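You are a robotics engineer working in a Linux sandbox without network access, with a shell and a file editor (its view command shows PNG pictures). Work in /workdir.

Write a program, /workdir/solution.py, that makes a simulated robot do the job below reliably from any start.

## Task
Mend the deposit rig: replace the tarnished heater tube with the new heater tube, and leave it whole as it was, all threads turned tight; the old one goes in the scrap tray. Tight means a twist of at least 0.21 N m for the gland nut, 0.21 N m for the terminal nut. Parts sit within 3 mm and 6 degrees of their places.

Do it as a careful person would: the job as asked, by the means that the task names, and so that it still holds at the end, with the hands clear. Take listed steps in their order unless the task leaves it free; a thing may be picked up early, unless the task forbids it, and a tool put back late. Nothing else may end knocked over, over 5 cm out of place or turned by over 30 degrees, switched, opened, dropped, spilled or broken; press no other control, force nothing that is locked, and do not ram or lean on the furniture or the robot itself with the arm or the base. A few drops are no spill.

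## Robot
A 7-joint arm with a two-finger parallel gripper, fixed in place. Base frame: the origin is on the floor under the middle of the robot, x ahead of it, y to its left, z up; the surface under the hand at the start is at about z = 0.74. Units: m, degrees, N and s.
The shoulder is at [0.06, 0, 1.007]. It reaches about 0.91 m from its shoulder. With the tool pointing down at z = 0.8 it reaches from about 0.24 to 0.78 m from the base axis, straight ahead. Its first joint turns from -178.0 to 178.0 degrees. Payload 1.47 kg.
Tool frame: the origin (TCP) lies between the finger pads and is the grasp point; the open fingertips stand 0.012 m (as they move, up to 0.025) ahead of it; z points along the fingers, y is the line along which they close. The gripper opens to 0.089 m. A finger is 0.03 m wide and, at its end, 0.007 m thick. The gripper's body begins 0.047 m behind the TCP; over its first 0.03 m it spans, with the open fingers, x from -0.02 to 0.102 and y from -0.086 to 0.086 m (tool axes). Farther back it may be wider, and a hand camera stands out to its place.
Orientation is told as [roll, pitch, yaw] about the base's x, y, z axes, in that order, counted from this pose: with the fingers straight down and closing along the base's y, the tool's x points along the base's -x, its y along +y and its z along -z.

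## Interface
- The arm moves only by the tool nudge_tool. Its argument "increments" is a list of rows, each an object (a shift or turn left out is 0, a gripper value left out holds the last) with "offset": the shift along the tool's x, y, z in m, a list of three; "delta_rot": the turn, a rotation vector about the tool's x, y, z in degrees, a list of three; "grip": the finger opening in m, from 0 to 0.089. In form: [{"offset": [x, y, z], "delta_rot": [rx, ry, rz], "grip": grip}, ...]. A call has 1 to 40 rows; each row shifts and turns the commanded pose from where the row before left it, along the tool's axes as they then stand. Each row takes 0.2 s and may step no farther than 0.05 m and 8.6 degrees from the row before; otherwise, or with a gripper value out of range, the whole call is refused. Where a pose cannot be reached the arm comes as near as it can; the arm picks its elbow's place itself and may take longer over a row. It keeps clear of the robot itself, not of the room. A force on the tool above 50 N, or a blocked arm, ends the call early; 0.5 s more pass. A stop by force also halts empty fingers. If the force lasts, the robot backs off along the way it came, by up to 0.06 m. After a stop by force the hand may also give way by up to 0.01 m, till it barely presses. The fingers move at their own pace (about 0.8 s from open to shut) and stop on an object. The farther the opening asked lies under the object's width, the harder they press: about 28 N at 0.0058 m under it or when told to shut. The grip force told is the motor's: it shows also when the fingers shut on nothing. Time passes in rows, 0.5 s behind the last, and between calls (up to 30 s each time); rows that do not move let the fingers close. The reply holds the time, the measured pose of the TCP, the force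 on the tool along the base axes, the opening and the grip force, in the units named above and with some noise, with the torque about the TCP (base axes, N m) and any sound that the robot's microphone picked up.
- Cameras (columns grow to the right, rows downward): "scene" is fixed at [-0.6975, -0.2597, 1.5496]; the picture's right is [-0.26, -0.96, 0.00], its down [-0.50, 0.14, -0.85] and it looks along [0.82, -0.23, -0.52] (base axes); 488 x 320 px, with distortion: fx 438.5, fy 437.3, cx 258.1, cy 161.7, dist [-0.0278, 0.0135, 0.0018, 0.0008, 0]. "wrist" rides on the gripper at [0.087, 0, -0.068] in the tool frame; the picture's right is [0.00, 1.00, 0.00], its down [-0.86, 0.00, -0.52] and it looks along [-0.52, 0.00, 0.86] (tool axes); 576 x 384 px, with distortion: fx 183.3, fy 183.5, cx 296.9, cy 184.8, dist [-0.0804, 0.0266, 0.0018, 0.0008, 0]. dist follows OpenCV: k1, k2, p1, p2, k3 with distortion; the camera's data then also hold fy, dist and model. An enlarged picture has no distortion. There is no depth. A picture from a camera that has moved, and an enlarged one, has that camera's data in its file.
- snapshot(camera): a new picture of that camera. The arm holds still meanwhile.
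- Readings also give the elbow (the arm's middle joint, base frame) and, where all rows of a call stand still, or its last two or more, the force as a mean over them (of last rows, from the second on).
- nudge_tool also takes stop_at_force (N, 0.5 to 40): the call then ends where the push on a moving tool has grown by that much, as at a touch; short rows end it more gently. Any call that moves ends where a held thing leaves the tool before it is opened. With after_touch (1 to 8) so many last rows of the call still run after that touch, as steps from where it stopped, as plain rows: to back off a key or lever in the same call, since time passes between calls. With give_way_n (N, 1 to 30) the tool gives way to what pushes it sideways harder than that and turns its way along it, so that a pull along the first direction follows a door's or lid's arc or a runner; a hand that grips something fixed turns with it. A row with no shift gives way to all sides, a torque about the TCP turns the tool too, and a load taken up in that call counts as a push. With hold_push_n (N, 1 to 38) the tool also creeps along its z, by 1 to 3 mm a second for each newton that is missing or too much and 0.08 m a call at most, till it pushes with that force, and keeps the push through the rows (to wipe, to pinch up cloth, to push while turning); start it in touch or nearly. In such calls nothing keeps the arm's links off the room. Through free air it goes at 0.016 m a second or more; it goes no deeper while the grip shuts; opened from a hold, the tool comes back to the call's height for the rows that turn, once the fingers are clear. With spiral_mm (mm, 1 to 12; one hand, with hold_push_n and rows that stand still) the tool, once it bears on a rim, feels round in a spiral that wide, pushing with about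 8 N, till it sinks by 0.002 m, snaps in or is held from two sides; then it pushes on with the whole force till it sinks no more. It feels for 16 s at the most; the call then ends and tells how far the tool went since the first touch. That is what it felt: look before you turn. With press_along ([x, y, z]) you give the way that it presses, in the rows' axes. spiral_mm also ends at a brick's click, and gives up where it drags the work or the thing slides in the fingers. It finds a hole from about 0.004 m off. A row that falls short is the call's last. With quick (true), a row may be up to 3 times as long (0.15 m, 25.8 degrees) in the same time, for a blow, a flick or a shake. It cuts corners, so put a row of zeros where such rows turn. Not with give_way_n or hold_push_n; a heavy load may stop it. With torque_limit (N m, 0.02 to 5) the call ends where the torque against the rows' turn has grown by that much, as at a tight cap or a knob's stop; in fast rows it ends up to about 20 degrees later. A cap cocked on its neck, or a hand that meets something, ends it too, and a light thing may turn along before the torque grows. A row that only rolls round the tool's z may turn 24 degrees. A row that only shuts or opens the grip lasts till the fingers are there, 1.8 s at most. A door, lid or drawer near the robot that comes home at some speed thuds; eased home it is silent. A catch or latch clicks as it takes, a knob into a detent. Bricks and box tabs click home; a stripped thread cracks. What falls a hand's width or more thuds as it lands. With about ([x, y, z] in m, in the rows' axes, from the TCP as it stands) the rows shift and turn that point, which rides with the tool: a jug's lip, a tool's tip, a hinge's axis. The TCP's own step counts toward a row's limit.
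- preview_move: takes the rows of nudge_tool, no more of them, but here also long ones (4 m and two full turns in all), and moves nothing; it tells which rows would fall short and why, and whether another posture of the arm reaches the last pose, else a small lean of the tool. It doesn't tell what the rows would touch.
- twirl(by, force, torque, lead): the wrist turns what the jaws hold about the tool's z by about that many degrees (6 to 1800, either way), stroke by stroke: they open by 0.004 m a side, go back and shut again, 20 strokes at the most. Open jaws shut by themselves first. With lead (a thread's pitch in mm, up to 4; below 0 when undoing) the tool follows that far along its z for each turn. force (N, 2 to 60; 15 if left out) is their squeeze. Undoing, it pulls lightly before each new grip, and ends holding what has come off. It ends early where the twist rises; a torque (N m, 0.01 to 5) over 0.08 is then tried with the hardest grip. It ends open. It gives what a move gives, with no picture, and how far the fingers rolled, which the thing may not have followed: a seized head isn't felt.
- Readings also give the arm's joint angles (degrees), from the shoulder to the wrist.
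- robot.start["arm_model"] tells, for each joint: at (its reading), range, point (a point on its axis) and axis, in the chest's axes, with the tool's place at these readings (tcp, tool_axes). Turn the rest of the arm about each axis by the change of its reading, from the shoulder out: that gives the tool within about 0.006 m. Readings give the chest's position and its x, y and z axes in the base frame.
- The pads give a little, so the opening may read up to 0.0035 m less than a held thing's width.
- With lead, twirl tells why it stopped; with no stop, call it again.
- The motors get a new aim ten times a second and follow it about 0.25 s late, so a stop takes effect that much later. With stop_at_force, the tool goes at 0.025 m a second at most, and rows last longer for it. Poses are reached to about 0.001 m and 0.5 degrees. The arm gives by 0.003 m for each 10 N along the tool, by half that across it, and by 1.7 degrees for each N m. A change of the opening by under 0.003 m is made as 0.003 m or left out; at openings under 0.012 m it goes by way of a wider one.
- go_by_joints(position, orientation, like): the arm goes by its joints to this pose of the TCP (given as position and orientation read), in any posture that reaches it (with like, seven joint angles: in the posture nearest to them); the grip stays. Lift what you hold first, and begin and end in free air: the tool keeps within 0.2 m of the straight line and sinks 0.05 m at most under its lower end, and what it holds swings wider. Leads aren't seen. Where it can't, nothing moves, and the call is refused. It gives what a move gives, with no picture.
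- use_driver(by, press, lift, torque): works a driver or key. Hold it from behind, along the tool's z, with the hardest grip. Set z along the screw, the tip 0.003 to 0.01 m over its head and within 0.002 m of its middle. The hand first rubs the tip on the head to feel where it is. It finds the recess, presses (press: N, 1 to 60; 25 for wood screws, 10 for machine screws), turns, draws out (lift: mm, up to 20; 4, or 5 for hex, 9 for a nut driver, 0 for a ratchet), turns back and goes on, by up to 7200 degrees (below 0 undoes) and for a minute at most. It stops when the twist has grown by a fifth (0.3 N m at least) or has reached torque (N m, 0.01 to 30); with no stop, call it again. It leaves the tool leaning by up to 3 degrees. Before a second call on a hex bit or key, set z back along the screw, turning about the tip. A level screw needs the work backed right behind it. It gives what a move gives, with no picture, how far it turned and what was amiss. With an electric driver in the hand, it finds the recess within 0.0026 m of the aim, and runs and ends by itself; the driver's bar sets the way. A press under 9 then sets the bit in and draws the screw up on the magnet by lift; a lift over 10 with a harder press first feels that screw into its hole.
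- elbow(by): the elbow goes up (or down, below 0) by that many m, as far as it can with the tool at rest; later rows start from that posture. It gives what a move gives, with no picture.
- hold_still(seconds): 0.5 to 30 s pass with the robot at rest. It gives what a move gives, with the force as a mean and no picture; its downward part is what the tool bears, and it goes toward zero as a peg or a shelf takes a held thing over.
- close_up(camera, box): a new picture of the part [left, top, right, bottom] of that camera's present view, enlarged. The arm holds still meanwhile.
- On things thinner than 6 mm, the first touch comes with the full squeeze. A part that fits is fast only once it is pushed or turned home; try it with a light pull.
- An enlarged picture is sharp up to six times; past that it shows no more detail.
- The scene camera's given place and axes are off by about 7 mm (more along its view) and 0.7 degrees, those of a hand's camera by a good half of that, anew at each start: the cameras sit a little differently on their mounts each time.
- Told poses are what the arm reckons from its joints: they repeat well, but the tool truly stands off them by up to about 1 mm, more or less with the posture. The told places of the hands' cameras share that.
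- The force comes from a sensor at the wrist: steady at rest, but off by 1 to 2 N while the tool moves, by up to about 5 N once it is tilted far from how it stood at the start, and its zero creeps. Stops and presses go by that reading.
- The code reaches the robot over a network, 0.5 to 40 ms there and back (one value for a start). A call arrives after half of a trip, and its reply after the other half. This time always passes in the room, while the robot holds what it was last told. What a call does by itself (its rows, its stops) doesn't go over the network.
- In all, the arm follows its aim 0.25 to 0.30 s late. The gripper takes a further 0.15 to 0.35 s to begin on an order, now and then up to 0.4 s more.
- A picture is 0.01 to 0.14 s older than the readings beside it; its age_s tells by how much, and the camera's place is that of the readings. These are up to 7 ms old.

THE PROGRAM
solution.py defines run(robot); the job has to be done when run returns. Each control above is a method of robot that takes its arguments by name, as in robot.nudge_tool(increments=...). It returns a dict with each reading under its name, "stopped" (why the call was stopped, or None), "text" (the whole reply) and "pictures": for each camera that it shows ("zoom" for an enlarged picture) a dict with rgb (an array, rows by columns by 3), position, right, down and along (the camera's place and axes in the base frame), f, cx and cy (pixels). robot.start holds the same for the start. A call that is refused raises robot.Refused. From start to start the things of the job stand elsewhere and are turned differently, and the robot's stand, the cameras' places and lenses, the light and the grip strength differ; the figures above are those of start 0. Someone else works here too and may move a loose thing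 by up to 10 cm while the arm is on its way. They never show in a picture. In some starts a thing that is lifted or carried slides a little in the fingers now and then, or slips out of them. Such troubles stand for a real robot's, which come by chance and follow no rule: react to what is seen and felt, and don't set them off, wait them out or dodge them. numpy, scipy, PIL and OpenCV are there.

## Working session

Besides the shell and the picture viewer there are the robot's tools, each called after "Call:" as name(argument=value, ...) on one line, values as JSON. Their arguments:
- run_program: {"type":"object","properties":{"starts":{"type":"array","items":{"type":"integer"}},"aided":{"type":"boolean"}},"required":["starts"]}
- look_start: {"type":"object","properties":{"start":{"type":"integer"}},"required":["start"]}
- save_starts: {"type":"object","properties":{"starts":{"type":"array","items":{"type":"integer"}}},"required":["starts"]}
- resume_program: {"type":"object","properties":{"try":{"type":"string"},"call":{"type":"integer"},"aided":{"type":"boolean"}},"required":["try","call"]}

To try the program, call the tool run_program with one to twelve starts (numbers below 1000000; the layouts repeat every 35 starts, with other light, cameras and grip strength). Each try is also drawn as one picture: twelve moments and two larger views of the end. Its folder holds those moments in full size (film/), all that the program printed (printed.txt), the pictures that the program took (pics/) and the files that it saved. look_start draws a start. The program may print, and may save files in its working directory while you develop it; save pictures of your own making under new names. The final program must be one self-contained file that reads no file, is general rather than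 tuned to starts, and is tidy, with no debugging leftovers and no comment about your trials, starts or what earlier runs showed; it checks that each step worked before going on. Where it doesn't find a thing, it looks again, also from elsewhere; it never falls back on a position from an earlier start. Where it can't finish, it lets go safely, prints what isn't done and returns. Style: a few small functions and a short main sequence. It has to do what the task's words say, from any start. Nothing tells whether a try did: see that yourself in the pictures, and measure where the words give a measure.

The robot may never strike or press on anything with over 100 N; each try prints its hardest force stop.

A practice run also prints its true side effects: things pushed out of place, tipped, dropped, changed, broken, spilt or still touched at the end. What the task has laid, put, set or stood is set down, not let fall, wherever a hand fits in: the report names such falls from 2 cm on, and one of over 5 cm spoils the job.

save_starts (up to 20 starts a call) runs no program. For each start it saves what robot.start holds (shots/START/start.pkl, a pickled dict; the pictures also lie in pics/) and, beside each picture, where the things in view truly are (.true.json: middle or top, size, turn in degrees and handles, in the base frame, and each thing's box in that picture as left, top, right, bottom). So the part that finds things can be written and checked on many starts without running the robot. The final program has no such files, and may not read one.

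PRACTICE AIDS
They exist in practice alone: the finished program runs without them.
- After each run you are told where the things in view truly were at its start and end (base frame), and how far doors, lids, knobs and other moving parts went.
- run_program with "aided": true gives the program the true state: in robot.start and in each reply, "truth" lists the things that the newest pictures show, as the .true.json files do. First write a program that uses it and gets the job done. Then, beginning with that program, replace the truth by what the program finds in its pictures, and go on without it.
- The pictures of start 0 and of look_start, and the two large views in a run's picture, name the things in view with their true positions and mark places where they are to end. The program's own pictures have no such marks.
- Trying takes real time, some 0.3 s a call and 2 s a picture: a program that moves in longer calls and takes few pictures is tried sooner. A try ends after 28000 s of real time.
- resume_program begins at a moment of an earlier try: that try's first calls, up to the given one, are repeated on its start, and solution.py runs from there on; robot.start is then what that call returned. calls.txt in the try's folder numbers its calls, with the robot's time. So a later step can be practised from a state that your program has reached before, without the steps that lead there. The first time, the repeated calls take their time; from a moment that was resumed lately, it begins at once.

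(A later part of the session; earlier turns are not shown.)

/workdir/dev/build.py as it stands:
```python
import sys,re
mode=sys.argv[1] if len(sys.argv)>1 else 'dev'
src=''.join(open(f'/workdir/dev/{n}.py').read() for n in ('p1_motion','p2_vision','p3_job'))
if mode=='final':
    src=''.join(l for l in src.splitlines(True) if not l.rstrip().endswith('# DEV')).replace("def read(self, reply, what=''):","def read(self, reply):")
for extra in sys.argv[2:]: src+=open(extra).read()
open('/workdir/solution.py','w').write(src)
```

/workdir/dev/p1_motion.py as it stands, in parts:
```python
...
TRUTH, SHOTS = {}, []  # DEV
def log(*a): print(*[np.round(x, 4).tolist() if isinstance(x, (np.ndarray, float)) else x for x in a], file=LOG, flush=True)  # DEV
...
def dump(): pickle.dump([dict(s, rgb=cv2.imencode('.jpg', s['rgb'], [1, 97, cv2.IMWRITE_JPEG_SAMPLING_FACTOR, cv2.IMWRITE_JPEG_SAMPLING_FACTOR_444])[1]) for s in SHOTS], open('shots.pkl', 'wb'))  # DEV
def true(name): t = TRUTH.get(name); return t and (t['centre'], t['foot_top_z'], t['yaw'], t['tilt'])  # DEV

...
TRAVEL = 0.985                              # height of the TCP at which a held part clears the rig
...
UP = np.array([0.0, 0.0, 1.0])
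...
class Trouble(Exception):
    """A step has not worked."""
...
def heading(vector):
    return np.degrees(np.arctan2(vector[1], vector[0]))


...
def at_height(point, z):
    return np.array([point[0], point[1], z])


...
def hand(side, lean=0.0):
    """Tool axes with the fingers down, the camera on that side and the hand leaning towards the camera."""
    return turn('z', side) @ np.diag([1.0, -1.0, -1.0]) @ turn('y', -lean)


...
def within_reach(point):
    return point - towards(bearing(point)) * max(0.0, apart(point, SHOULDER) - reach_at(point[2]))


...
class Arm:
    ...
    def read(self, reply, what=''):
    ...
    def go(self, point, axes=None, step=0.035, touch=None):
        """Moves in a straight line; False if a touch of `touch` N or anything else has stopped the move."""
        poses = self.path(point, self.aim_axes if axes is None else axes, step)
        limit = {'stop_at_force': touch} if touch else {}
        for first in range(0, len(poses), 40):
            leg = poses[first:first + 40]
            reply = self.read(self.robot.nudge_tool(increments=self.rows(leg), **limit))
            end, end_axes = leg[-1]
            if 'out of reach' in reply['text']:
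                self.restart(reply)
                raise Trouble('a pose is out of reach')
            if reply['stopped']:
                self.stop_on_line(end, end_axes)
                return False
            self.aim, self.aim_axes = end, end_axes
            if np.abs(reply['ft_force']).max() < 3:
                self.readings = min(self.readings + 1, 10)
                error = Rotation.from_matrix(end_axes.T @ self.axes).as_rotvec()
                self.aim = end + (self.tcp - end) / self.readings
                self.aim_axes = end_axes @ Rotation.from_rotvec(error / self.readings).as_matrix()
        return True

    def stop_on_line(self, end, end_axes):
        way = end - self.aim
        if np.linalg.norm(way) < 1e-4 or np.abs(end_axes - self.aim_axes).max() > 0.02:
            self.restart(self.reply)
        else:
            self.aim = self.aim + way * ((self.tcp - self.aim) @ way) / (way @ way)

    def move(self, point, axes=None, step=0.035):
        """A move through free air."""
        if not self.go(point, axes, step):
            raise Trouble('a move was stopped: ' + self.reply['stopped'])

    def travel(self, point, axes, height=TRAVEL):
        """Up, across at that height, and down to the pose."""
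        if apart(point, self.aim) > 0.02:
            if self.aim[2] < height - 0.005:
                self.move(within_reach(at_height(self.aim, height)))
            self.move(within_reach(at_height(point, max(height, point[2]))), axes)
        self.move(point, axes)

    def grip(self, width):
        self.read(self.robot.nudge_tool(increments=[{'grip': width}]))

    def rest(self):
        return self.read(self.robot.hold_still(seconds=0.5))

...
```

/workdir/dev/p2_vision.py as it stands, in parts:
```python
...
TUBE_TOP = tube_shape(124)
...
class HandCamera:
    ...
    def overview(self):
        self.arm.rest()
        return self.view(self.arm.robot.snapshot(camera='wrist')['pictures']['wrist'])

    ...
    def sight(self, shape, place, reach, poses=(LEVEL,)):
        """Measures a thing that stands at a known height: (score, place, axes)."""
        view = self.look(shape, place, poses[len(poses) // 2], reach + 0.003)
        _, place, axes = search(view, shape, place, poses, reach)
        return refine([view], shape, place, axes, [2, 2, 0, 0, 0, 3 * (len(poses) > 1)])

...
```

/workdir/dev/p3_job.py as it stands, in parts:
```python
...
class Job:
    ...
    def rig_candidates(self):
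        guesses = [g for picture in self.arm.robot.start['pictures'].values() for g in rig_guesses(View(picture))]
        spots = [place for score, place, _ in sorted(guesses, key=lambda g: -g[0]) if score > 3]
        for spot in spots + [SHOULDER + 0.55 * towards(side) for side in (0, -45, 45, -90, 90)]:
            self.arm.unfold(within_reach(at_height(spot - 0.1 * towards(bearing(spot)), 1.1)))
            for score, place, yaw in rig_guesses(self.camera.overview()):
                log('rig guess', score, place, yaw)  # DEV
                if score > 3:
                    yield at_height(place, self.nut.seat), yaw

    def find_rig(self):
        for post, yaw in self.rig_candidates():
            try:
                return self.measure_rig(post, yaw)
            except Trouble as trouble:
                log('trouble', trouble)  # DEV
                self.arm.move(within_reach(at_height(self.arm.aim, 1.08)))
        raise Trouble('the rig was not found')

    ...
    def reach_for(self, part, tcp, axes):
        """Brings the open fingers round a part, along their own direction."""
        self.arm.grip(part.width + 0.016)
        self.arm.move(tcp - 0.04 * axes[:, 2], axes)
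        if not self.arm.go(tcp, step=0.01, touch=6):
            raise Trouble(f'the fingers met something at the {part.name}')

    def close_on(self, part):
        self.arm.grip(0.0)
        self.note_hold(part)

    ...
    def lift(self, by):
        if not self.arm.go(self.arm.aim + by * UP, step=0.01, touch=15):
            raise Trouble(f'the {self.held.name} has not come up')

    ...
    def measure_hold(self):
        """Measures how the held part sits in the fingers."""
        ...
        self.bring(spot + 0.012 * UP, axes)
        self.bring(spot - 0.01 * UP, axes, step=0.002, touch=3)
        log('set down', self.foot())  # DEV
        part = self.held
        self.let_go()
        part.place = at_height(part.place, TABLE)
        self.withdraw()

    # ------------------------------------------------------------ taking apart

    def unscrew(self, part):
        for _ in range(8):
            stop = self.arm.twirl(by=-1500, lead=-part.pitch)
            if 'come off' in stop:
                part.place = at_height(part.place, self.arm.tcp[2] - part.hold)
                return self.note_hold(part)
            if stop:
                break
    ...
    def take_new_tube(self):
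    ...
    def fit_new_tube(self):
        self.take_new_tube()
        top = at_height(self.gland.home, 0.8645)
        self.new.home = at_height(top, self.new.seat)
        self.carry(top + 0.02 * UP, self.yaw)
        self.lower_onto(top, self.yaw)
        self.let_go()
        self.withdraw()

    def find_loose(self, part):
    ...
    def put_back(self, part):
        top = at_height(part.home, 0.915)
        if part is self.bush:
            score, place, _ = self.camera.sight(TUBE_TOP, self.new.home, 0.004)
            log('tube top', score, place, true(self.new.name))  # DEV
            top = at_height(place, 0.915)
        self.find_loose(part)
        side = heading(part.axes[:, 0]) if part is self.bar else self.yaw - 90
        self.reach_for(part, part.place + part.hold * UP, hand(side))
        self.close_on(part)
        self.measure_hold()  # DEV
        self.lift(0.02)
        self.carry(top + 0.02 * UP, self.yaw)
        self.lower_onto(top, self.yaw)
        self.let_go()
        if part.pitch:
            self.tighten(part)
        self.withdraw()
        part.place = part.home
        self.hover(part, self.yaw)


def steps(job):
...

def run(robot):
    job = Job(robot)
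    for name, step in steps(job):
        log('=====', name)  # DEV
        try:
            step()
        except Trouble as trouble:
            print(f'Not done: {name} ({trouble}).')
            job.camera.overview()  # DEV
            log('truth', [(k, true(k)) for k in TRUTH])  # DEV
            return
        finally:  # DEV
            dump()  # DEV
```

View /workdir/pics/s.png

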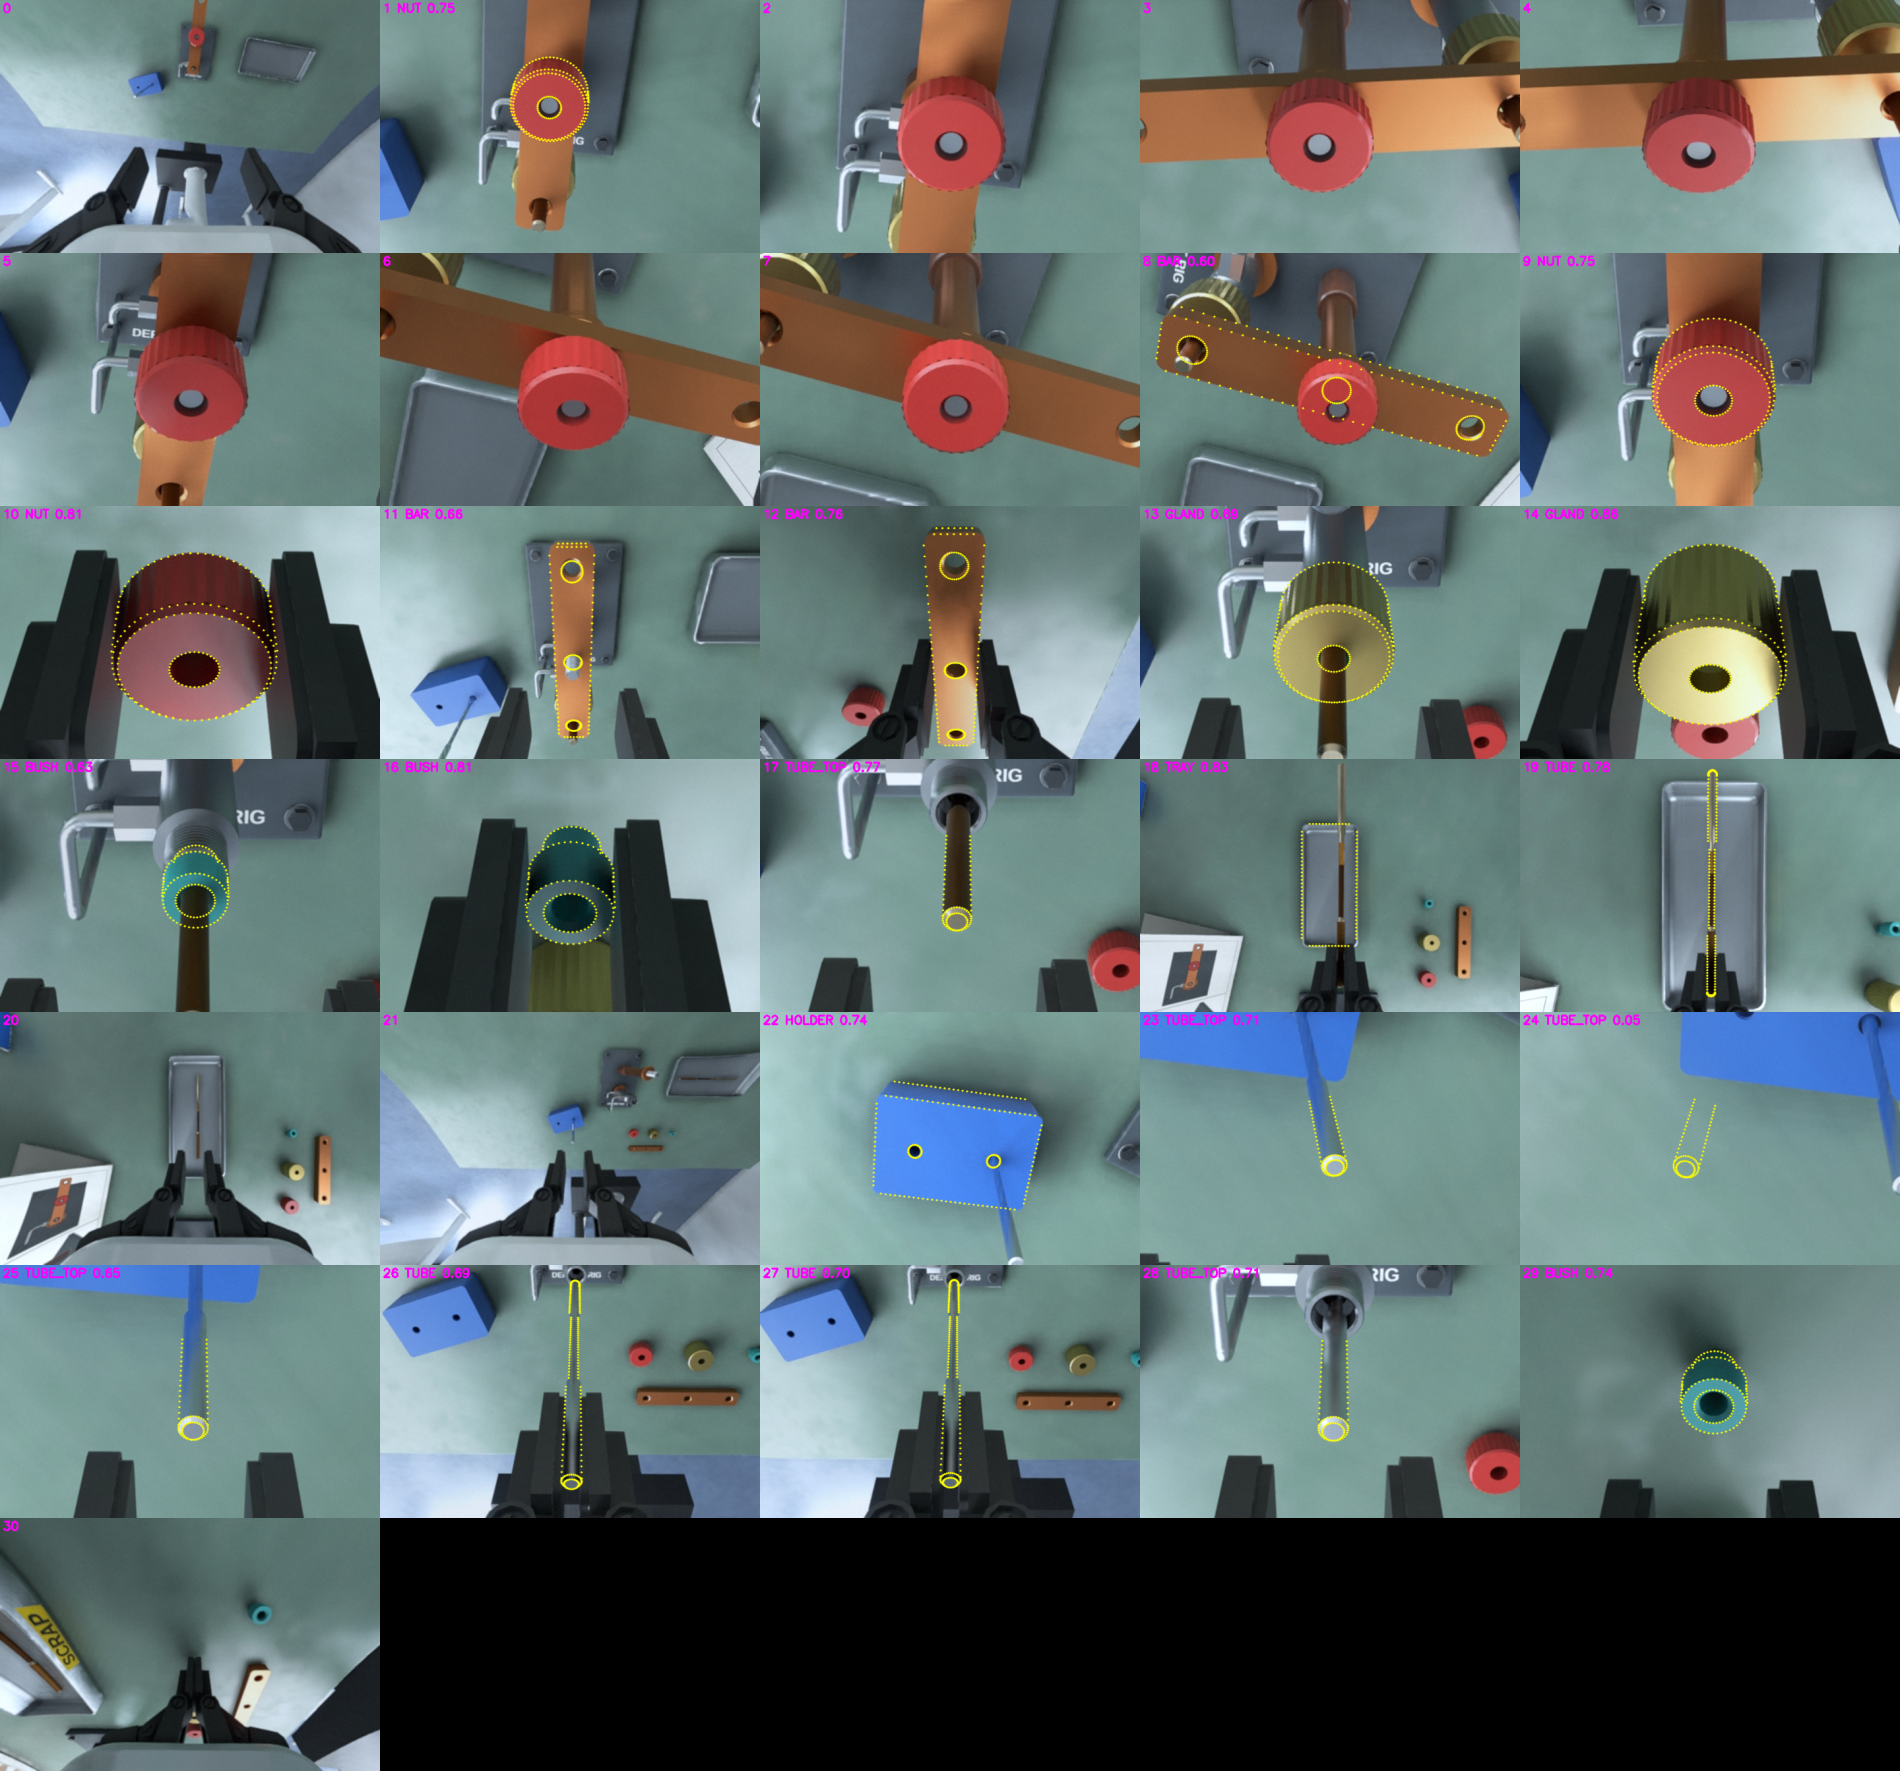

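```bash
cd /workdir
python3 - <<'E'
s=open('dev/p1_motion.py').read()
s=s.replace("return t and (t['centre'], t['foot_top_z'], t['yaw'], t['tilt'])","return t and [t.get(k) for k in ('centre', 'foot_top_z', 'yaw', 'tilt')]")
s=s.replace('''        """Moves in a straight line; False if a touch of `touch` N or anything else has stopped the move."""''','''        """Moves in a straight line; False if a touch of `touch` N has ended the move."""''')
s=s.replace('''                self.stop_on_line(end, end_axes)
                return False
''','''                self.stop_on_line(end, end_axes)
                if 'as was asked' in reply['stopped']:
                    return False
                raise Trouble('a move was stopped: ' + reply['stopped'].split(';')[0])
''')
a=s.index('    def move(self, point'); b=s.index('    def travel(')
s=s[:a]+s[b:]
s=s.replace('self.move(','self.go(')
open('dev/p1_motion.py','w').write(s)
s=open('dev/p3_job.py').read()
s=s.replace('arm.move(','arm.go(')
s=s.replace("""                if score > 3:
                    yield""","""                if score > 2.3:
                    yield""")
a=s.index('def run(robot):')
s=s[:a]+'''def run(robot):
    job = Job(robot)
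    for name, step in steps(job):
        log('=====', name)  # DEV
        for attempt in range(3):
            try:
                step()
                break
            except Trouble as trouble:
                log('TROUBLE', trouble)  # DEV
                job.recover()
                log('truth', [(k, true(k)) for k in TRUTH])  # DEV
            finally:  # DEV
                dump()  # DEV
        else:
            print(f'Not done: {name}.')
            return
'''
s=s.replace('''    # ------------------------------------------------------------ taking apart
''','''    def recover(self):
        self.arm.rest()
        self.camera.overview()  # DEV
        if self.held and abs(self.arm.width - self.held.width) > 0.003:
            self.held = None
        if not self.held:
            self.arm.grip(max(0.03, self.arm.width))
            self.arm.go(within_reach(at_height(self.arm.aim, max(self.arm.aim[2], TRAVEL))))
            self.camera.overview()  # DEV

    # ------------------------------------------------------------ taking apart
''')
s=s.replace('''        self.find_loose(part)
        side = heading(part.axes[:, 0]) if part is self.bar else self.yaw - 90
        self.reach_for(part, part.place + part.hold * UP, hand(side))
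        self.close_on(part)
        self.measure_hold()  # DEV
        self.lift(0.02)
''','''        if not self.held:
            self.find_loose(part)
            side = heading(part.axes[:, 0]) if part is self.bar else self.yaw - 90
            self.reach_for(part, part.place + part.hold * UP, hand(side))
            self.close_on(part)
            self.measure_hold()  # DEV
            self.lift(0.02)
''')
s=s.replace('''        if part is self.bush:
            score, place, _ = self.camera.sight(TUBE_TOP''','''        if part is self.bush and not self.held:
            self.arm.travel(at_height(self.bore, 0.965), hand(self.yaw))
            score, place, _ = self.camera.sight(TUBE_TOP''')
s=s.replace('''        self.take_new_tube()
        top =''','''        if not self.held:
            self.take_new_tube()
        top =''')
open('dev/p3_job.py','w').write(s)
E
python3 dev/build.py dev
```

```text
(no output)
```

Call:
run_program(starts=[0,1,2,4], aided=true)

```text
start 0: the program ran to its end; ended at 702 s after 101 calls; force stops 0; side effects: ht gland is still touched; picture: runs/023_start0/film.png
truly, at the start (base frame, m): new heater tube middle [0.509, -0.551, 0.824], turned 176.0 degrees; bus bar middle [0.37, -0.565, 0.895], turned -90.0 degrees; gland nut middle [0.37, -0.51, 0.867], turned -90.0 degrees; terminal nut middle [0.37, -0.565, 0.908], turned -90.0 degrees; tray top [0.12, -0.55, 0.744], turned 180.0 degrees; scrap tray middle [0.12, -0.55, 0.751], turned 180.0 degrees
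truly, at the end (base frame, m): new heater tube middle [0.509, -0.551, 0.824], turned 176.0 degrees; insulator bush middle [0.37, -0.51, 0.865], turned -90.0 degrees; bus bar middle [0.22, -0.3, 0.745], turned 180.0 degrees; gland nut middle [0.37, -0.511, 0.929], turned -11.0 degrees; terminal nut middle [0.289, -0.37, 0.748], turned 1.0 degrees; tarnished heater tube middle [0.37, -0.51, 0.835], turned -90.0 degrees; tray top [0.12, -0.55, 0.744], turned 180.0 degrees; heater tube holder middle [0.533, -0.553, 0.762], turned 176.0 degrees; scrap tray middle [0.12, -0.55, 0.751], turned 180.0 degrees; leaflet middle [0.284, -0.828, 0.873], turned -168.0 degrees
Not done: take off the gland nut.

start 1: the program ran to its end; ended at 1027 s after 304 calls; force stops 0; side effects: none; picture: runs/023_start1/film.png
truly, at the start (base frame, m): new heater tube middle [0.262, 0.587, 0.824], turned -54.0 degrees; bus bar middle [0.385, 0.555, 0.895], turned 45.0 degrees; gland nut middle [0.346, 0.516, 0.867], turned 45.0 degrees; terminal nut middle [0.385, 0.555, 0.908], turned 45.0 degrees; tarnished heater tube middle [0.346, 0.516, 0.834], turned 45.0 degrees; tray top [0.552, 0.368, 0.744], turned -45.0 degrees
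truly, at the end (base frame, m): new heater tube middle [0.347, 0.516, 0.835], turned -75.0 degrees; bus bar middle [0.385, 0.556, 0.895], turned 45.0 degrees; gland nut middle [0.346, 0.516, 0.867], turned -19.0 degrees; terminal nut middle [0.385, 0.555, 0.908], turned -147.0 degrees; tarnished heater tube middle [0.554, 0.37, 0.747], turned 45.0 degrees; tray top [0.551, 0.368, 0.744], turned -45.0 degrees; heater tube holder middle [0.248, 0.606, 0.762], turned -54.0 degrees; leaflet middle [0.543, 0.751, 0.873], turned -33.0 degrees; scrap tray middle [0.551, 0.368, 0.751], turned -45.0 degrees

start 2: the program ran to its end; ended at 567 s after 134 calls; force stops 0; side effects: none; picture: runs/023_start2/film.png
truly, at the start (base frame, m): new heater tube middle [0.695, -0.266, 0.824], turned -68.0 degrees; bus bar middle [0.565, -0.33, 0.895], turned 0.0 degrees; gland nut middle [0.51, -0.33, 0.867], turned 0.0 degrees; terminal nut middle [0.565, -0.33, 0.908], turned 0.0 degrees; tray top [0.55, -0.58, 0.744], turned -90.0 degrees
truly, at the end (base frame, m): new heater tube middle [0.695, -0.266, 0.824], turned -68.0 degrees; insulator bush middle [0.538, -0.432, 0.748], turned -92.0 degrees; bus bar middle [0.299, -0.475, 0.745], turned -91.0 degrees; gland nut middle [0.368, -0.479, 0.753], turned -132.0 degrees; terminal nut middle [0.369, -0.407, 0.748], turned -90.0 degrees; tarnished heater tube middle [0.51, -0.33, 0.835], turned 0.0 degrees; tray top [0.55, -0.58, 0.744], turned -90.0 degrees; heater tube holder middle [0.686, -0.244, 0.762], turned -68.0 degrees; scrap tray middle [0.55, -0.58, 0.751], turned -90.0 degrees; leaflet middle [0.918, -0.2, 0.873], turned -92.0 degrees
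Not done: take off the insulator bush.

start 4: the program ran to its end; ended at 929 s after 384 calls; force stops 0; side effects: ht bar is still touched; picture: runs/023_start4/film.png
truly, at the start (base frame, m): new heater tube middle [0.67, 0.276, 0.824], turned -67.0 degrees; bus bar middle [0.665, 0.07, 0.895], turned 0.0 degrees; gland nut middle [0.61, 0.07, 0.867], turned 0.0 degrees; terminal nut middle [0.665, 0.07, 0.908], turned 0.0 degrees; tray top [0.65, -0.18, 0.744], turned -90.0 degrees
truly, at the end (base frame, m): new heater tube middle [0.61, 0.07, 0.835], turned -90.0 degrees; bus bar middle [0.665, 0.07, 0.895], turned 0.0 degrees; gland nut middle [0.61, 0.07, 0.867], turned -136.0 degrees; terminal nut middle [0.47, -0.011, 0.748], turned -92.0 degrees; tarnished heater tube middle [0.654, -0.182, 0.747], turned 0.0 degrees; tray top [0.651, -0.18, 0.744], turned -90.0 degrees; heater tube holder middle [0.661, 0.298, 0.762], turned -67.0 degrees; leaflet middle [0.939, 0.056, 0.873], turned -78.0 degrees; scrap tray middle [0.651, -0.18, 0.751], turned -90.0 degrees
Not done: put back the bus bar.
```

```bash
cd /workdir && grep -v '^   \.' runs/023_start0/log.txt | cut -c1-260 | tail -22; grep -B8 -m1 TROUBLE runs/023_start0/log.txt | cut -c1-400; echo; echo START2;  grep -v '^   \.' runs/023_start2/log.txt | cut -c1-260 | tail -32; grep -B8 -m1 TROUBLE runs/023_start2/log.txt | cut -c1-400
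```

```text
calibrate [0.0002, -0.0035, 0.0014, 0.0004, 0.0037, 0.0019] [0.3703, -0.5648, 0.9] [-1.2, -0.1, 0.3, 0.3, -0.3, -0.5, 0.8, 0.2, -0.6, 0.2, 0.8, -0.1]
calibrate [0.0002, -0.0034, 0.0009, 0.0008, 0.0037, 0.0018] [0.3703, -0.5648, 0.9] [-1.1, -0.3, 0.3, 0.5, -0.4, -0.7, 1.0, 0.5, -0.7, 0.1, 0.8, -0.2]
bar 0.6673 -89.9544 [[0.37, -0.565, 0.895], [0.89, 0.9], -90.0, 0]
===== take off the terminal nut
hover terminal nut 0.7866 [0.3703, -0.5647, 0.9] 0.0 [[0.37, -0.565, 0.908], [0.9, 0.917], -90.0, 0]
hold terminal nut 0.7971 was [0.8326, 0.5245, 27.997] is [-0.8499, 0.1458, 29.7286] z [0.0002, 0.003, -1.0] [0.2917, -0.3706, 0.7684] [[0.29, -0.371, 0.778], [0.769, 0.787], 1.0, 0]
set down [0.2908, -0.3701, 0.7389]
===== take off the bus bar
hover bus bar 0.7593 [0.3704, -0.5646, 0.89] -90.0595 [[0.37, -0.565, 0.895], [0.89, 0.9], -90.0, 0]
hold bus bar 0.8132 was [-0.4329, -0.2524, 27.2013] is [-0.3639, 0.0299, 27.5777] z [-0.0042, -0.0026, -1.0] [0.22, -0.2995, 0.7698] [[0.22, -0.3, 0.775], [0.77, 0.78], 180.0, 0]
set down [0.2203, -0.2999, 0.7398]
===== take off the gland nut
hover gland nut 0.6986 [0.3703, -0.5097, 0.855] 0.0 [[0.37, -0.51, 0.867], [0.855, 0.88], -90.0, 0]
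hold gland nut 0.2164 was [-0.5079, -0.0492, 33.007] is [-1.3821, 0.0774, 33.3209] z [0.0205, 0.01, -0.9997] [0.2199, -0.3709, 0.7697] [[0.218, -0.371, 0.774], [0.76, 0.787], -100.0, 2]
TROUBLE the gland nut is not seen in the fingers
truth [('new heater tube', [[0.509, -0.551, 0.824], [0.744, 0.905], 176.0, 0]), ('bus bar', [[0.22, -0.3, 0.745], [0.74, 0.75], 180.0, 0]), ('gland nut', [[0.218, -0.371, 0.774], [0.76, 0.787], -100.0, 2]), ('terminal nut', [[0.289, -0.37, 0.748], [0.74, 0.757
hover gland nut 0.2949 [0.3711, -0.4994, 0.8752] 0.0 [[0.37, -0.511, 0.929], [0.916, 0.942], -11.0, 2]
TROUBLE the gland nut is not on the rig
truth [('new heater tube', [[0.509, -0.551, 0.824], [0.744, 0.905], 176.0, 0]), ('bus bar', [[0.22, -0.3, 0.745], [0.74, 0.75], 180.0, 0]), ('gland nut', [[0.37, -0.511, 0.929], [0.916, 0.942], -11.0, 2]), ('terminal nut', [[0.289, -0.37, 0.748], [0.74, 0.757]
hover gland nut 0.2739 [0.3792, -0.5216, 0.8752] 0.0 [[0.37, -0.511, 0.929], [0.916, 0.942], -11.0, 2]
TROUBLE the gland nut is not on the rig
truth [('new heater tube', [[0.509, -0.551, 0.824], [0.744, 0.905], 176.0, 0]), ('bus bar', [[0.22, -0.3, 0.745], [0.74, 0.75], 180.0, 0]), ('gland nut', [[0.37, -0.511, 0.929], [0.916, 0.942], -11.0, 2]), ('terminal nut', [[0.289, -0.37, 0.748], [0.74, 0.757]
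   .  t 616.0 [0.3705, -0.5093, 0.9012] [-0.6, -0.9, 6.8] F [0.7, 0.1, 0.5] T [0.0, 0.13, -0.01] w 0.0452 0.0 q7 99.6  fingers rolled: -442.0 | strokes: 8
   .  t 672.5 [0.3699, -0.5089, 0.9082] [0.6, -0.5, -84.0] F [1.0, 0.1, -0.9] T [-0.02, 0.17, -0.01] w 0.03 28.1 q7 -154.0 STOP it has come off its thread and is still held fingers rolled: -630.0 | strokes: 7
   .  t 675.0 [0.3696, -0.5089, 0.9563] [0.6, -0.5, -84.0] F [0.9, 0.3, -0.7] T [-0.03, 0.15, -0.01] w 0.03 27.8 q7 -154.1  
   .  t 675.9 [0.369, -0.5096, 0.9855] [0.6, -0.5, -84.0] F [0.9, 0.1, -0.9] T [-0.01, 0.15, -0.01] w 0.03 28.0 q7 -154.2  
   .  t 683.6 [0.2191, -0.371, 0.9843] [0.6, -0.6, 0.6] F [1.2, 0.1, -1.1] T [-0.02, 0.18, 0.0] w 0.0296 28.2 q7 114.5  
   .  t 685.4 [0.2184, -0.3712, 0.8033] [0.3, -0.4, 0.1] F [0.7, 0.3, -0.9] T [-0.03, 0.11, 0.0] w 0.0296 27.8 q7 110.6  
   .  t 686.4 [0.2184, -0.3712, 0.803] [0.4, -0.4, 0.1] F [0.9, 0.2, -0.7] T [-0.03, 0.15, 0.0] w 0.0296 27.4 q7 110.5  
hold gland nut 0.2164 was [-0.5079, -0.0492, 33.007] is [-1.3821, 0.0774, 33.3209] z [0.0205, 0.01, -0.9997] [0.2199, -0.3709, 0.7697] [[0.218, -0.371, 0.774], [0.76, 0.787], -100.0, 2]
TROUBLE the gland nut is not seen in the fingers

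START2
===== find the rig
rig guess 3.3617787 [0.566, -0.322, 0.74] -2.4712
first sight 0.752 [0.5693, -0.3299, 0.9] [[0.565, -0.33, 0.908], [0.9, 0.917], 0.0, 0]
calibrate [0.0027, 0.002, 0.003, -0.0026, -0.0012, -0.0015] [0.5653, -0.3301, 0.9] [0.0, -0.6, 0.3, -0.1, 0.1, 0.5, -0.1, -0.1, 0.2, -0.5, -0.6, 1.2]
calibrate [0.0027, 0.002, 0.0029, -0.0026, -0.0013, -0.0015] [0.5653, -0.33, 0.9] [-0.2, -0.4, 0.4, -0.2, 0.0, 0.4, -0.0, -0.2, 0.1, -0.3, -0.3, 1.0]
bar 0.615 -0.795 [[0.565, -0.33, 0.895], [0.89, 0.9], 0.0, 0]
===== take off the terminal nut
hover terminal nut 0.7328 [0.5653, -0.3302, 0.9] 0.0 [[0.565, -0.33, 0.908], [0.9, 0.917], 0.0, 0]
hold terminal nut 0.802 was [0.1632, -0.1628, 27.9994] is [-0.2045, 0.0307, 28.4296] z [0.028, -0.0096, -0.9996] [0.3687, -0.4075, 0.7696] [[0.369, -0.408, 0.778], [0.769, 0.787], -89.0, 1]
set down [0.3691, -0.4073, 0.7397]
===== take off the bus bar
hover bus bar 0.6915 [0.5655, -0.3299, 0.89] -0.7579 [[0.565, -0.33, 0.895], [0.89, 0.9], 0.0, 0]
hold bus bar 0.754 was [0.4683, 0.1896, 28.2996] is [0.7814, -0.0166, 27.8086] z [0.0054, 0.0006, -1.0] [0.299, -0.4753, 0.7711] [[0.299, -0.475, 0.775], [0.77, 0.781], -90.0, 0]
set down [0.2988, -0.4757, 0.7411]
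===== take off the gland nut
hover gland nut 0.6878 [0.5105, -0.33, 0.855] 0.0 [[0.51, -0.33, 0.867], [0.855, 0.88], 0.0, 0]
hold gland nut 0.4001 was [0.1273, -0.0219, 33.0008] is [-0.2086, -0.177, 33.7079] z [0.0106, 0.0064, -0.9999] [0.3678, -0.4775, 0.7695] [[0.368, -0.478, 0.781], [0.768, 0.793], -131.0, 1]
set down [0.3685, -0.4785, 0.7418]
===== take off the insulator bush
hover insulator bush 0.659 [0.5101, -0.3299, 0.857] 0.0 [[0.51, -0.33, 0.865], [0.857, 0.874], 0.0, 0]
TROUBLE a move was stopped: stopped in row 11: the held thing left the tool
truth [('new heater tube', [[0.695, -0.266, 0.824], [0.744, 0.905], -68.0, 0]), ('bus bar', [[0.299, -0.475, 0.745], [0.74, 0.75], -91.0, 0]), ('gland nut', [[0.368, -0.479, 0.753], [0.74, 0.765], -132.0, 0]), ('terminal nut', [[0.369, -0.407, 0.748], [0.74, 0
hover insulator bush 0.4976 [0.5168, -0.3301, 0.857] 0.0 [[0.538, -0.432, 0.748], [0.737, 0.758], -92.0, 90]
TROUBLE the insulator bush is not in the fingers
truth [('new heater tube', [[0.695, -0.266, 0.824], [0.744, 0.905], -68.0, 0]), ('bus bar', [[0.299, -0.475, 0.745], [0.74, 0.75], -91.0, 0]), ('gland nut', [[0.368, -0.479, 0.753], [0.74, 0.765], -132.0, 0]), ('terminal nut', [[0.369, -0.407, 0.748], [0.74, 0
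hover insulator bush 0.4925 [0.5173, -0.3301, 0.857] 0.0 [[0.538, -0.432, 0.748], [0.737, 0.758], -92.0, 90]
TROUBLE the insulator bush is not in the fingers
truth [('new heater tube', [[0.695, -0.266, 0.824], [0.744, 0.905], -68.0, 0]), ('bus bar', [[0.299, -0.475, 0.745], [0.74, 0.75], -91.0, 0]), ('gland nut', [[0.368, -0.479, 0.753], [0.74, 0.765], -132.0, 0]), ('terminal nut', [[0.369, -0.407, 0.748], [0.74, 0
   .  t 522.7 [0.5101, -0.3297, 0.9419] [0.1, 0.0, 179.0] F [-0.2, -0.2, -0.4] T [0.03, -0.04, -0.03] w 0.0308 0.0 q7 -37.1  
   .  t 523.5 [0.5106, -0.33, 0.9325] [0.1, 0.0, 179.0] F [0.0, 0.1, -0.3] T [-0.02, 0.0, -0.04] w 0.0308 0.2 q7 -37.2  
   .  t 525.6 [0.5105, -0.3303, 0.8916] [0.1, -0.1, 179.0] F [-0.2, 0.1, -0.5] T [-0.01, -0.04, -0.04] w 0.0308 0.0 q7 -37.5  
   .  t 527.0 [0.5105, -0.3303, 0.8917] [0.1, 0.0, 179.0] F [-0.1, 0.2, -0.4] T [-0.04, -0.02, -0.04] w 0.0148 27.6 q7 -37.5  
   .  t 530.1 [0.5104, -0.3298, 0.9575] [0.1, 0.0, 179.0] F [-0.1, 0.0, -0.4] T [0.0, -0.02, -0.04] w 0.0148 28.1 q7 -37.0  
   .  t 531.0 [0.5101, -0.3308, 0.9851] [0.1, 0.0, 179.0] F [-0.1, -0.2, -0.3] T [0.03, -0.02, -0.04] w 0.0148 27.9 q7 -37.0  
   .  t 533.7 [0.3841, -0.5234, 0.9858] [-0.2, -0.2, 99.5] F [0.3, 0.2, -0.1] T [-0.04, 0.02, -0.04] w 0.0 22.2 q7 14.9 STOP stopped in row 11: the held thing left the tool heard: thud
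   .  t 533.7 [0.3841, -0.5234, 0.9858] [-0.2, -0.2, 99.5] F [0.3, 0.2, -0.1] T [-0.04, 0.02, -0.04] w 0.0 22.2 q7 14.9 STOP stopped in row 11: the held thing left the tool heard: thud
TROUBLE a move was stopped: stopped in row 11: the held thing left the tool
```

```bash
cd /workdir && grep -v '^   \.' runs/023_start4/log.txt | grep -v '^truth'| cut -c1-230 | tail -78 | awk '!/lowered/ || n++<6'; echo START1;  grep -v '^   \.' runs/023_start1/log.txt | cut -c1-230 | tail -42
```

```text
hold insulator bush 0.3595 was [3.9586, -1.3547, 30.9029] is [5.3062, -1.1814, 29.6571] z [-0.0233, 0.0309, -0.9993] [0.6105, 0.0695, 0.9366] [[0.606, 0.069, 0.94], [0.931, 0.949], 0.0, 2]
hold insulator bush 0.4649 was [5.3062, -1.1814, 29.6571] is [6.7615, -1.182, 28.1862] z [-0.0371, 0.0564, -0.9977] [0.6111, 0.0697, 0.9244] [[0.605, 0.069, 0.927], [0.918, 0.936], 0.0, 2]
lowered insulator bush [0.0, 0.0, 0.0] [0.6107, 0.0703, 0.9214]
lowered insulator bush [0.001, 0.0, 0.0] [0.611, 0.07, 0.9212]
lowered insulator bush [0.0005, 0.0009, 0.0] [0.6108, 0.0707, 0.9212]
lowered insulator bush [-0.0005, 0.0009, 0.0] [0.6101, 0.0709, 0.9211]
lowered insulator bush [-0.001, 0.0, 0.0] [0.61, 0.0702, 0.9211]
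lowered insulator bush [-0.0005, -0.0009, 0.0] [0.6095, 0.0687, 0.9212]
TROUBLE the insulator bush does not go on
hold insulator bush 0.4695 was [6.7615, -1.182, 28.1862] is [5.7526, -0.998, 29.453] z [-0.0575, 0.0511, -0.997] [0.6094, 0.069, 0.9336] [[0.605, 0.069, 0.937], [0.928, 0.946], 0.0, 3]
hold insulator bush 0.7233 was [5.7526, -0.998, 29.453] is [1.5514, -0.2662, 33.4575] z [-0.028, 0.0216, -0.9994] [0.606, 0.0686, 0.919] [[0.605, 0.069, 0.926], [0.917, 0.936], 0.0, 3]
hover insulator bush 0.6369 [0.6098, 0.0702, 0.857] 0.0 [[0.61, 0.071, 0.865], [0.857, 0.874], 1.0, 0]
===== put back the gland nut
hover gland nut 0.7805 [0.4692, -0.0783, 0.74] 0.0 [[0.469, -0.078, 0.753], [0.74, 0.765], 134.0, 0]
hold gland nut 0.8074 was [0.2597, -0.2679, 32.9005] is [1.2649, 0.1262, 31.1292] z [0.0143, -0.0021, -0.9999] [0.4688, -0.0793, 0.7418] [[0.469, -0.078, 0.753], [0.74, 0.765], 134.0, 0]
hold gland nut 0.8092 was [1.2649, 0.1262, 31.1292] is [1.1051, 0.1353, 31.2414] z [0.0147, -0.0011, -0.9999] [0.6097, 0.0701, 0.9349] [[0.609, 0.071, 0.946], [0.933, 0.959], -136.0, 1]
hold gland nut 0.8115 was [1.1051, 0.1353, 31.2414] is [1.0761, 0.1305, 31.2884] z [0.0146, -0.0009, -0.9999] [0.6093, 0.07, 0.9228] [[0.609, 0.071, 0.934], [0.921, 0.946], -136.0, 1]
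hover gland nut 0.6667 [0.6099, 0.0697, 0.855] 0.0 [[0.61, 0.07, 0.867], [0.855, 0.88], -136.0, 0]
===== put back the bus bar
hover bus bar 0.7335 [0.3999, -0.0782, 0.74] -90.4674 [[0.4, -0.078, 0.745], [0.74, 0.75], -90.0, 0]
hold bus bar 0.7582 was [-0.1232, 0.0812, 27.1999] is [0.3965, -0.1739, 26.1245] z [0.0158, -0.0015, -0.9999] [0.4001, -0.0787, 0.7411] [[0.4, -0.078, 0.745], [0.74, 0.75], -90.0, 0]
hold bus bar 0.8108 was [0.3965, -0.1739, 26.1245] is [1.4751, 0.0906, 25.2553] z [0.0134, -0.0031, -0.9999] [0.6659, 0.0693, 0.9352] [[0.664, 0.07, 0.938], [0.932, 0.945], 0.0, 1]
hold bus bar 0.8157 was [1.4751, 0.0906, 25.2553] is [1.9624, 0.1876, 24.8936] z [0.0086, -0.0041, -1.0] [0.6652, 0.0696, 0.9226] [[0.663, 0.07, 0.925], [0.92, 0.931], 0.0, 1]
TROUBLE the bus bar does not go on
hold bus bar 0.8116 was [1.9624, 0.1876, 24.8936] is [1.9104, 0.1795, 24.5459] z [0.0165, -0.0028, -0.9999] [0.6669, 0.0702, 0.9352] [[0.665, 0.071, 0.938], [0.932, 0.944], 0.0, 1]
hold bus bar 0.8247 was [1.9104, 0.1795, 24.5459] is [1.9729, 0.1592, 24.4026] z [0.0141, -0.005, -0.9999] [0.6663, 0.0702, 0.9234] [[0.665, 0.071, 0.926], [0.92, 0.932], 0.0, 1]
TROUBLE the bus bar does not go on
hold bus bar 0.8073 was [1.9729, 0.1592, 24.4026] is [1.8167, 0.2114, 24.1958] z [0.0237, -0.0032, -0.9997] [0.6659, 0.0703, 0.9351] [[0.664, 0.071, 0.938], [0.933, 0.943], 0.0, 0]
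hold bus bar 0.8125 was [1.8167, 0.2114, 24.1958] is [1.9129, 0.1878, 24.0207] z [0.0211, -0.0085, -0.9997] [0.6648, 0.0699, 0.9223] [[0.663, 0.071, 0.925], [0.919, 0.931], 0.0, 1]
TROUBLE the bus bar does not go on
START1
new tube 0.7106 [0.2619, 0.5871, 0.744] [[0.262, 0.587, 0.824], [0.744, 0.905], -54.0, 0]
hold new heater tube 0.7291 was [0.4771, -0.0762, 160.5001] is [0.0575, -0.258, 161.9782] z [-0.0117, 0.0019, -0.9999] [0.3451, 0.5155, 0.8825] [[0.345, 0.515, 0.965], [0.884, 1.045], -80.0, 0]
hold new heater tube 0.728 was [0.0575, -0.258, 161.9782] is [-0.7049, -0.2252, 162.6635] z [-0.0126, 0.0015, -0.9999] [0.3445, 0.5156, 0.8716] [[0.346, 0.517, 0.954], [0.874, 1.035], -80.0, 1]
lowered new heater tube [0.0, 0.0, 0.0] [0.3443, 0.5154, 0.7519]
===== put back the insulator bush
tube top 0.7304 [0.3461, 0.5162, 0.754] [[0.346, 0.516, 0.835], [0.754, 0.915], -81.0, 0]
hover insulator bush 0.7368 [0.4039, 0.2614, 0.74] 0.0 [[0.404, 0.261, 0.748], [0.74, 0.757], -45.0, 0]
hold insulator bush 0.3547 was [0.616, -1.2, 34.5969] is [0.3002, -0.9962, 35.0674] z [-0.0043, 0.0011, -1.0] [0.4035, 0.2615, 0.7395] [[0.403, 0.261, 0.749], [0.74, 0.757], -45.0, 0]
hold insulator bush 0.4217 was [0.3002, -0.9962, 35.0674] is [1.5181, -1.1284, 34.0967] z [-0.0155, 0.0434, -0.9989] [0.3467, 0.5164, 0.9359] [[0.347, 0.515, 0.944], [0.935, 0.953], 45.0, 0]
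hold insulator bush 0.7765 was [1.5181, -1.1284, 34.0967] is [-0.9151, -0.087, 36.4896] z [-0.0064, 0.0105, -0.9999] [0.3457, 0.5136, 0.9202] [[0.346, 0.515, 0.931], [0.922, 0.94], 45.0, 2]
lowered insulator bush [0.0, 0.0, 0.0] [0.3457, 0.5156, 0.8713]
lowered insulator bush [0.001, 0.0, 0.0] [0.346, 0.5155, 0.8674]
lowered insulator bush [0.0005, 0.0009, 0.0] [0.3459, 0.5157, 0.8674]
lowered insulator bush [-0.0005, 0.0009, 0.0] [0.3457, 0.5156, 0.8677]
lowered insulator bush [-0.001, 0.0, 0.0] [0.3453, 0.5157, 0.8687]
lowered insulator bush [-0.0005, -0.0009, 0.0] [0.3454, 0.5153, 0.8554]
hover insulator bush 0.6588 [0.3465, 0.5169, 0.857] 0.0 [[0.347, 0.517, 0.865], [0.857, 0.874], 45.0, 0]
===== put back the gland nut
hover gland nut 0.7788 [0.3534, 0.3126, 0.74] 0.0 [[0.353, 0.313, 0.753], [0.74, 0.765], -84.0, 0]
hold gland nut 0.8618 was [0.7765, 0.5726, 32.7977] is [-0.5562, 0.0675, 34.0102] z [-0.0018, -0.0001, -1.0] [0.3528, 0.3139, 0.7388] [[0.354, 0.313, 0.753], [0.74, 0.765], -84.0, 0]
hold gland nut 0.8446 was [-0.5562, 0.0675, 34.0102] is [-0.501, 0.0191, 33.964] z [-0.002, 0.0003, -1.0] [0.3465, 0.5163, 0.9353] [[0.347, 0.517, 0.949], [0.937, 0.962], 6.0, 0]
hold gland nut 0.8455 was [-0.501, 0.0191, 33.964] is [-0.5257, 0.0061, 33.9503] z [-0.0014, 0.0018, -1.0] [0.3464, 0.5168, 0.9231] [[0.347, 0.518, 0.937], [0.924, 0.949], 6.0, 0]
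lowered gland nut [0.0, 0.0, 0.0] [0.3461, 0.5164, 0.8619]
hover gland nut 0.696 [0.3462, 0.5163, 0.855] 0.0 [[0.346, 0.516, 0.867], [0.855, 0.88], -19.0, 0]
===== put back the bus bar
hover bus bar 0.8331 [0.3034, 0.2621, 0.74] -45.1268 [[0.303, 0.262, 0.745], [0.74, 0.75], -45.0, 0]
hold bus bar 0.8304 was [0.4041, -0.4015, 27.0007] is [0.0991, 0.0364, 27.4058] z [-0.0009, 0.0011, -1.0] [0.303, 0.2621, 0.7396] [[0.303, 0.262, 0.745], [0.74, 0.75], -45.0, 0]
hold bus bar 0.8274 was [0.0991, 0.0364, 27.4058] is [0.0381, 0.0514, 27.5807] z [-0.0002, 0.0032, -1.0] [0.3845, 0.5547, 0.9354] [[0.385, 0.555, 0.941], [0.936, 0.946], 45.0, 0]
hold bus bar 0.8262 was [0.0381, 0.0514, 27.5807] is [0.0013, 0.04, 27.5765] z [-0.0005, 0.0033, -1.0] [0.3845, 0.555, 0.9229] [[0.385, 0.555, 0.928], [0.923, 0.933], 45.0, 0]
lowered bus bar [0.0, 0.0, 0.0] [0.3852, 0.5557, 0.8894]
hover bus bar 0.7488 [0.3854, 0.5561, 0.89] 44.693 [[0.385, 0.556, 0.895], [0.89, 0.9], 45.0, 0]
===== put back the terminal nut
hover terminal nut 0.8146 [0.304, 0.3605, 0.74] 0.0 [[0.304, 0.361, 0.748], [0.74, 0.757], 135.0, 0]
hold terminal nut 0.8067 was [-0.3167, 0.0613, 28.1995] is [-1.4996, 0.052, 29.1596] z [0.0011, 0.0013, -1.0] [0.3031, 0.3614, 0.739] [[0.304, 0.361, 0.749], [0.74, 0.757], 135.0, 0]
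hold terminal nut 0.8225 was [-1.4996, 0.052, 29.1596] is [-1.5242, 0.0325, 29.2222] z [0.0001, 0.0017, -1.0] [0.3853, 0.555, 0.9353] [[0.386, 0.555, 0.945], [0.936, 0.953], -135.0, 0]
hold terminal nut 0.8152 was [-1.5242, 0.0325, 29.2222] is [-1.5628, 0.0319, 29.2266] z [0.0008, 0.0019, -1.0] [0.3846, 0.5551, 0.923] [[0.386, 0.556, 0.932], [0.924, 0.941], -135.0, 0]
lowered terminal nut [0.0, 0.0, 0.0] [0.3849, 0.5552, 0.9125]
lowered terminal nut [0.001, 0.0, 0.0] [0.3857, 0.5556, 0.9134]
lowered terminal nut [0.0005, 0.0009, 0.0] [0.3858, 0.5564, 0.9139]
lowered terminal nut [-0.0005, 0.0009, 0.0] [0.3845, 0.5556, 0.9129]
lowered terminal nut [-0.001, 0.0, 0.0] [0.3846, 0.5544, 0.9066]
hover terminal nut 0.7665 [0.3851, 0.5551, 0.9] 0.0 [[0.385, 0.555, 0.908], [0.9, 0.917], -147.0, 0]
```

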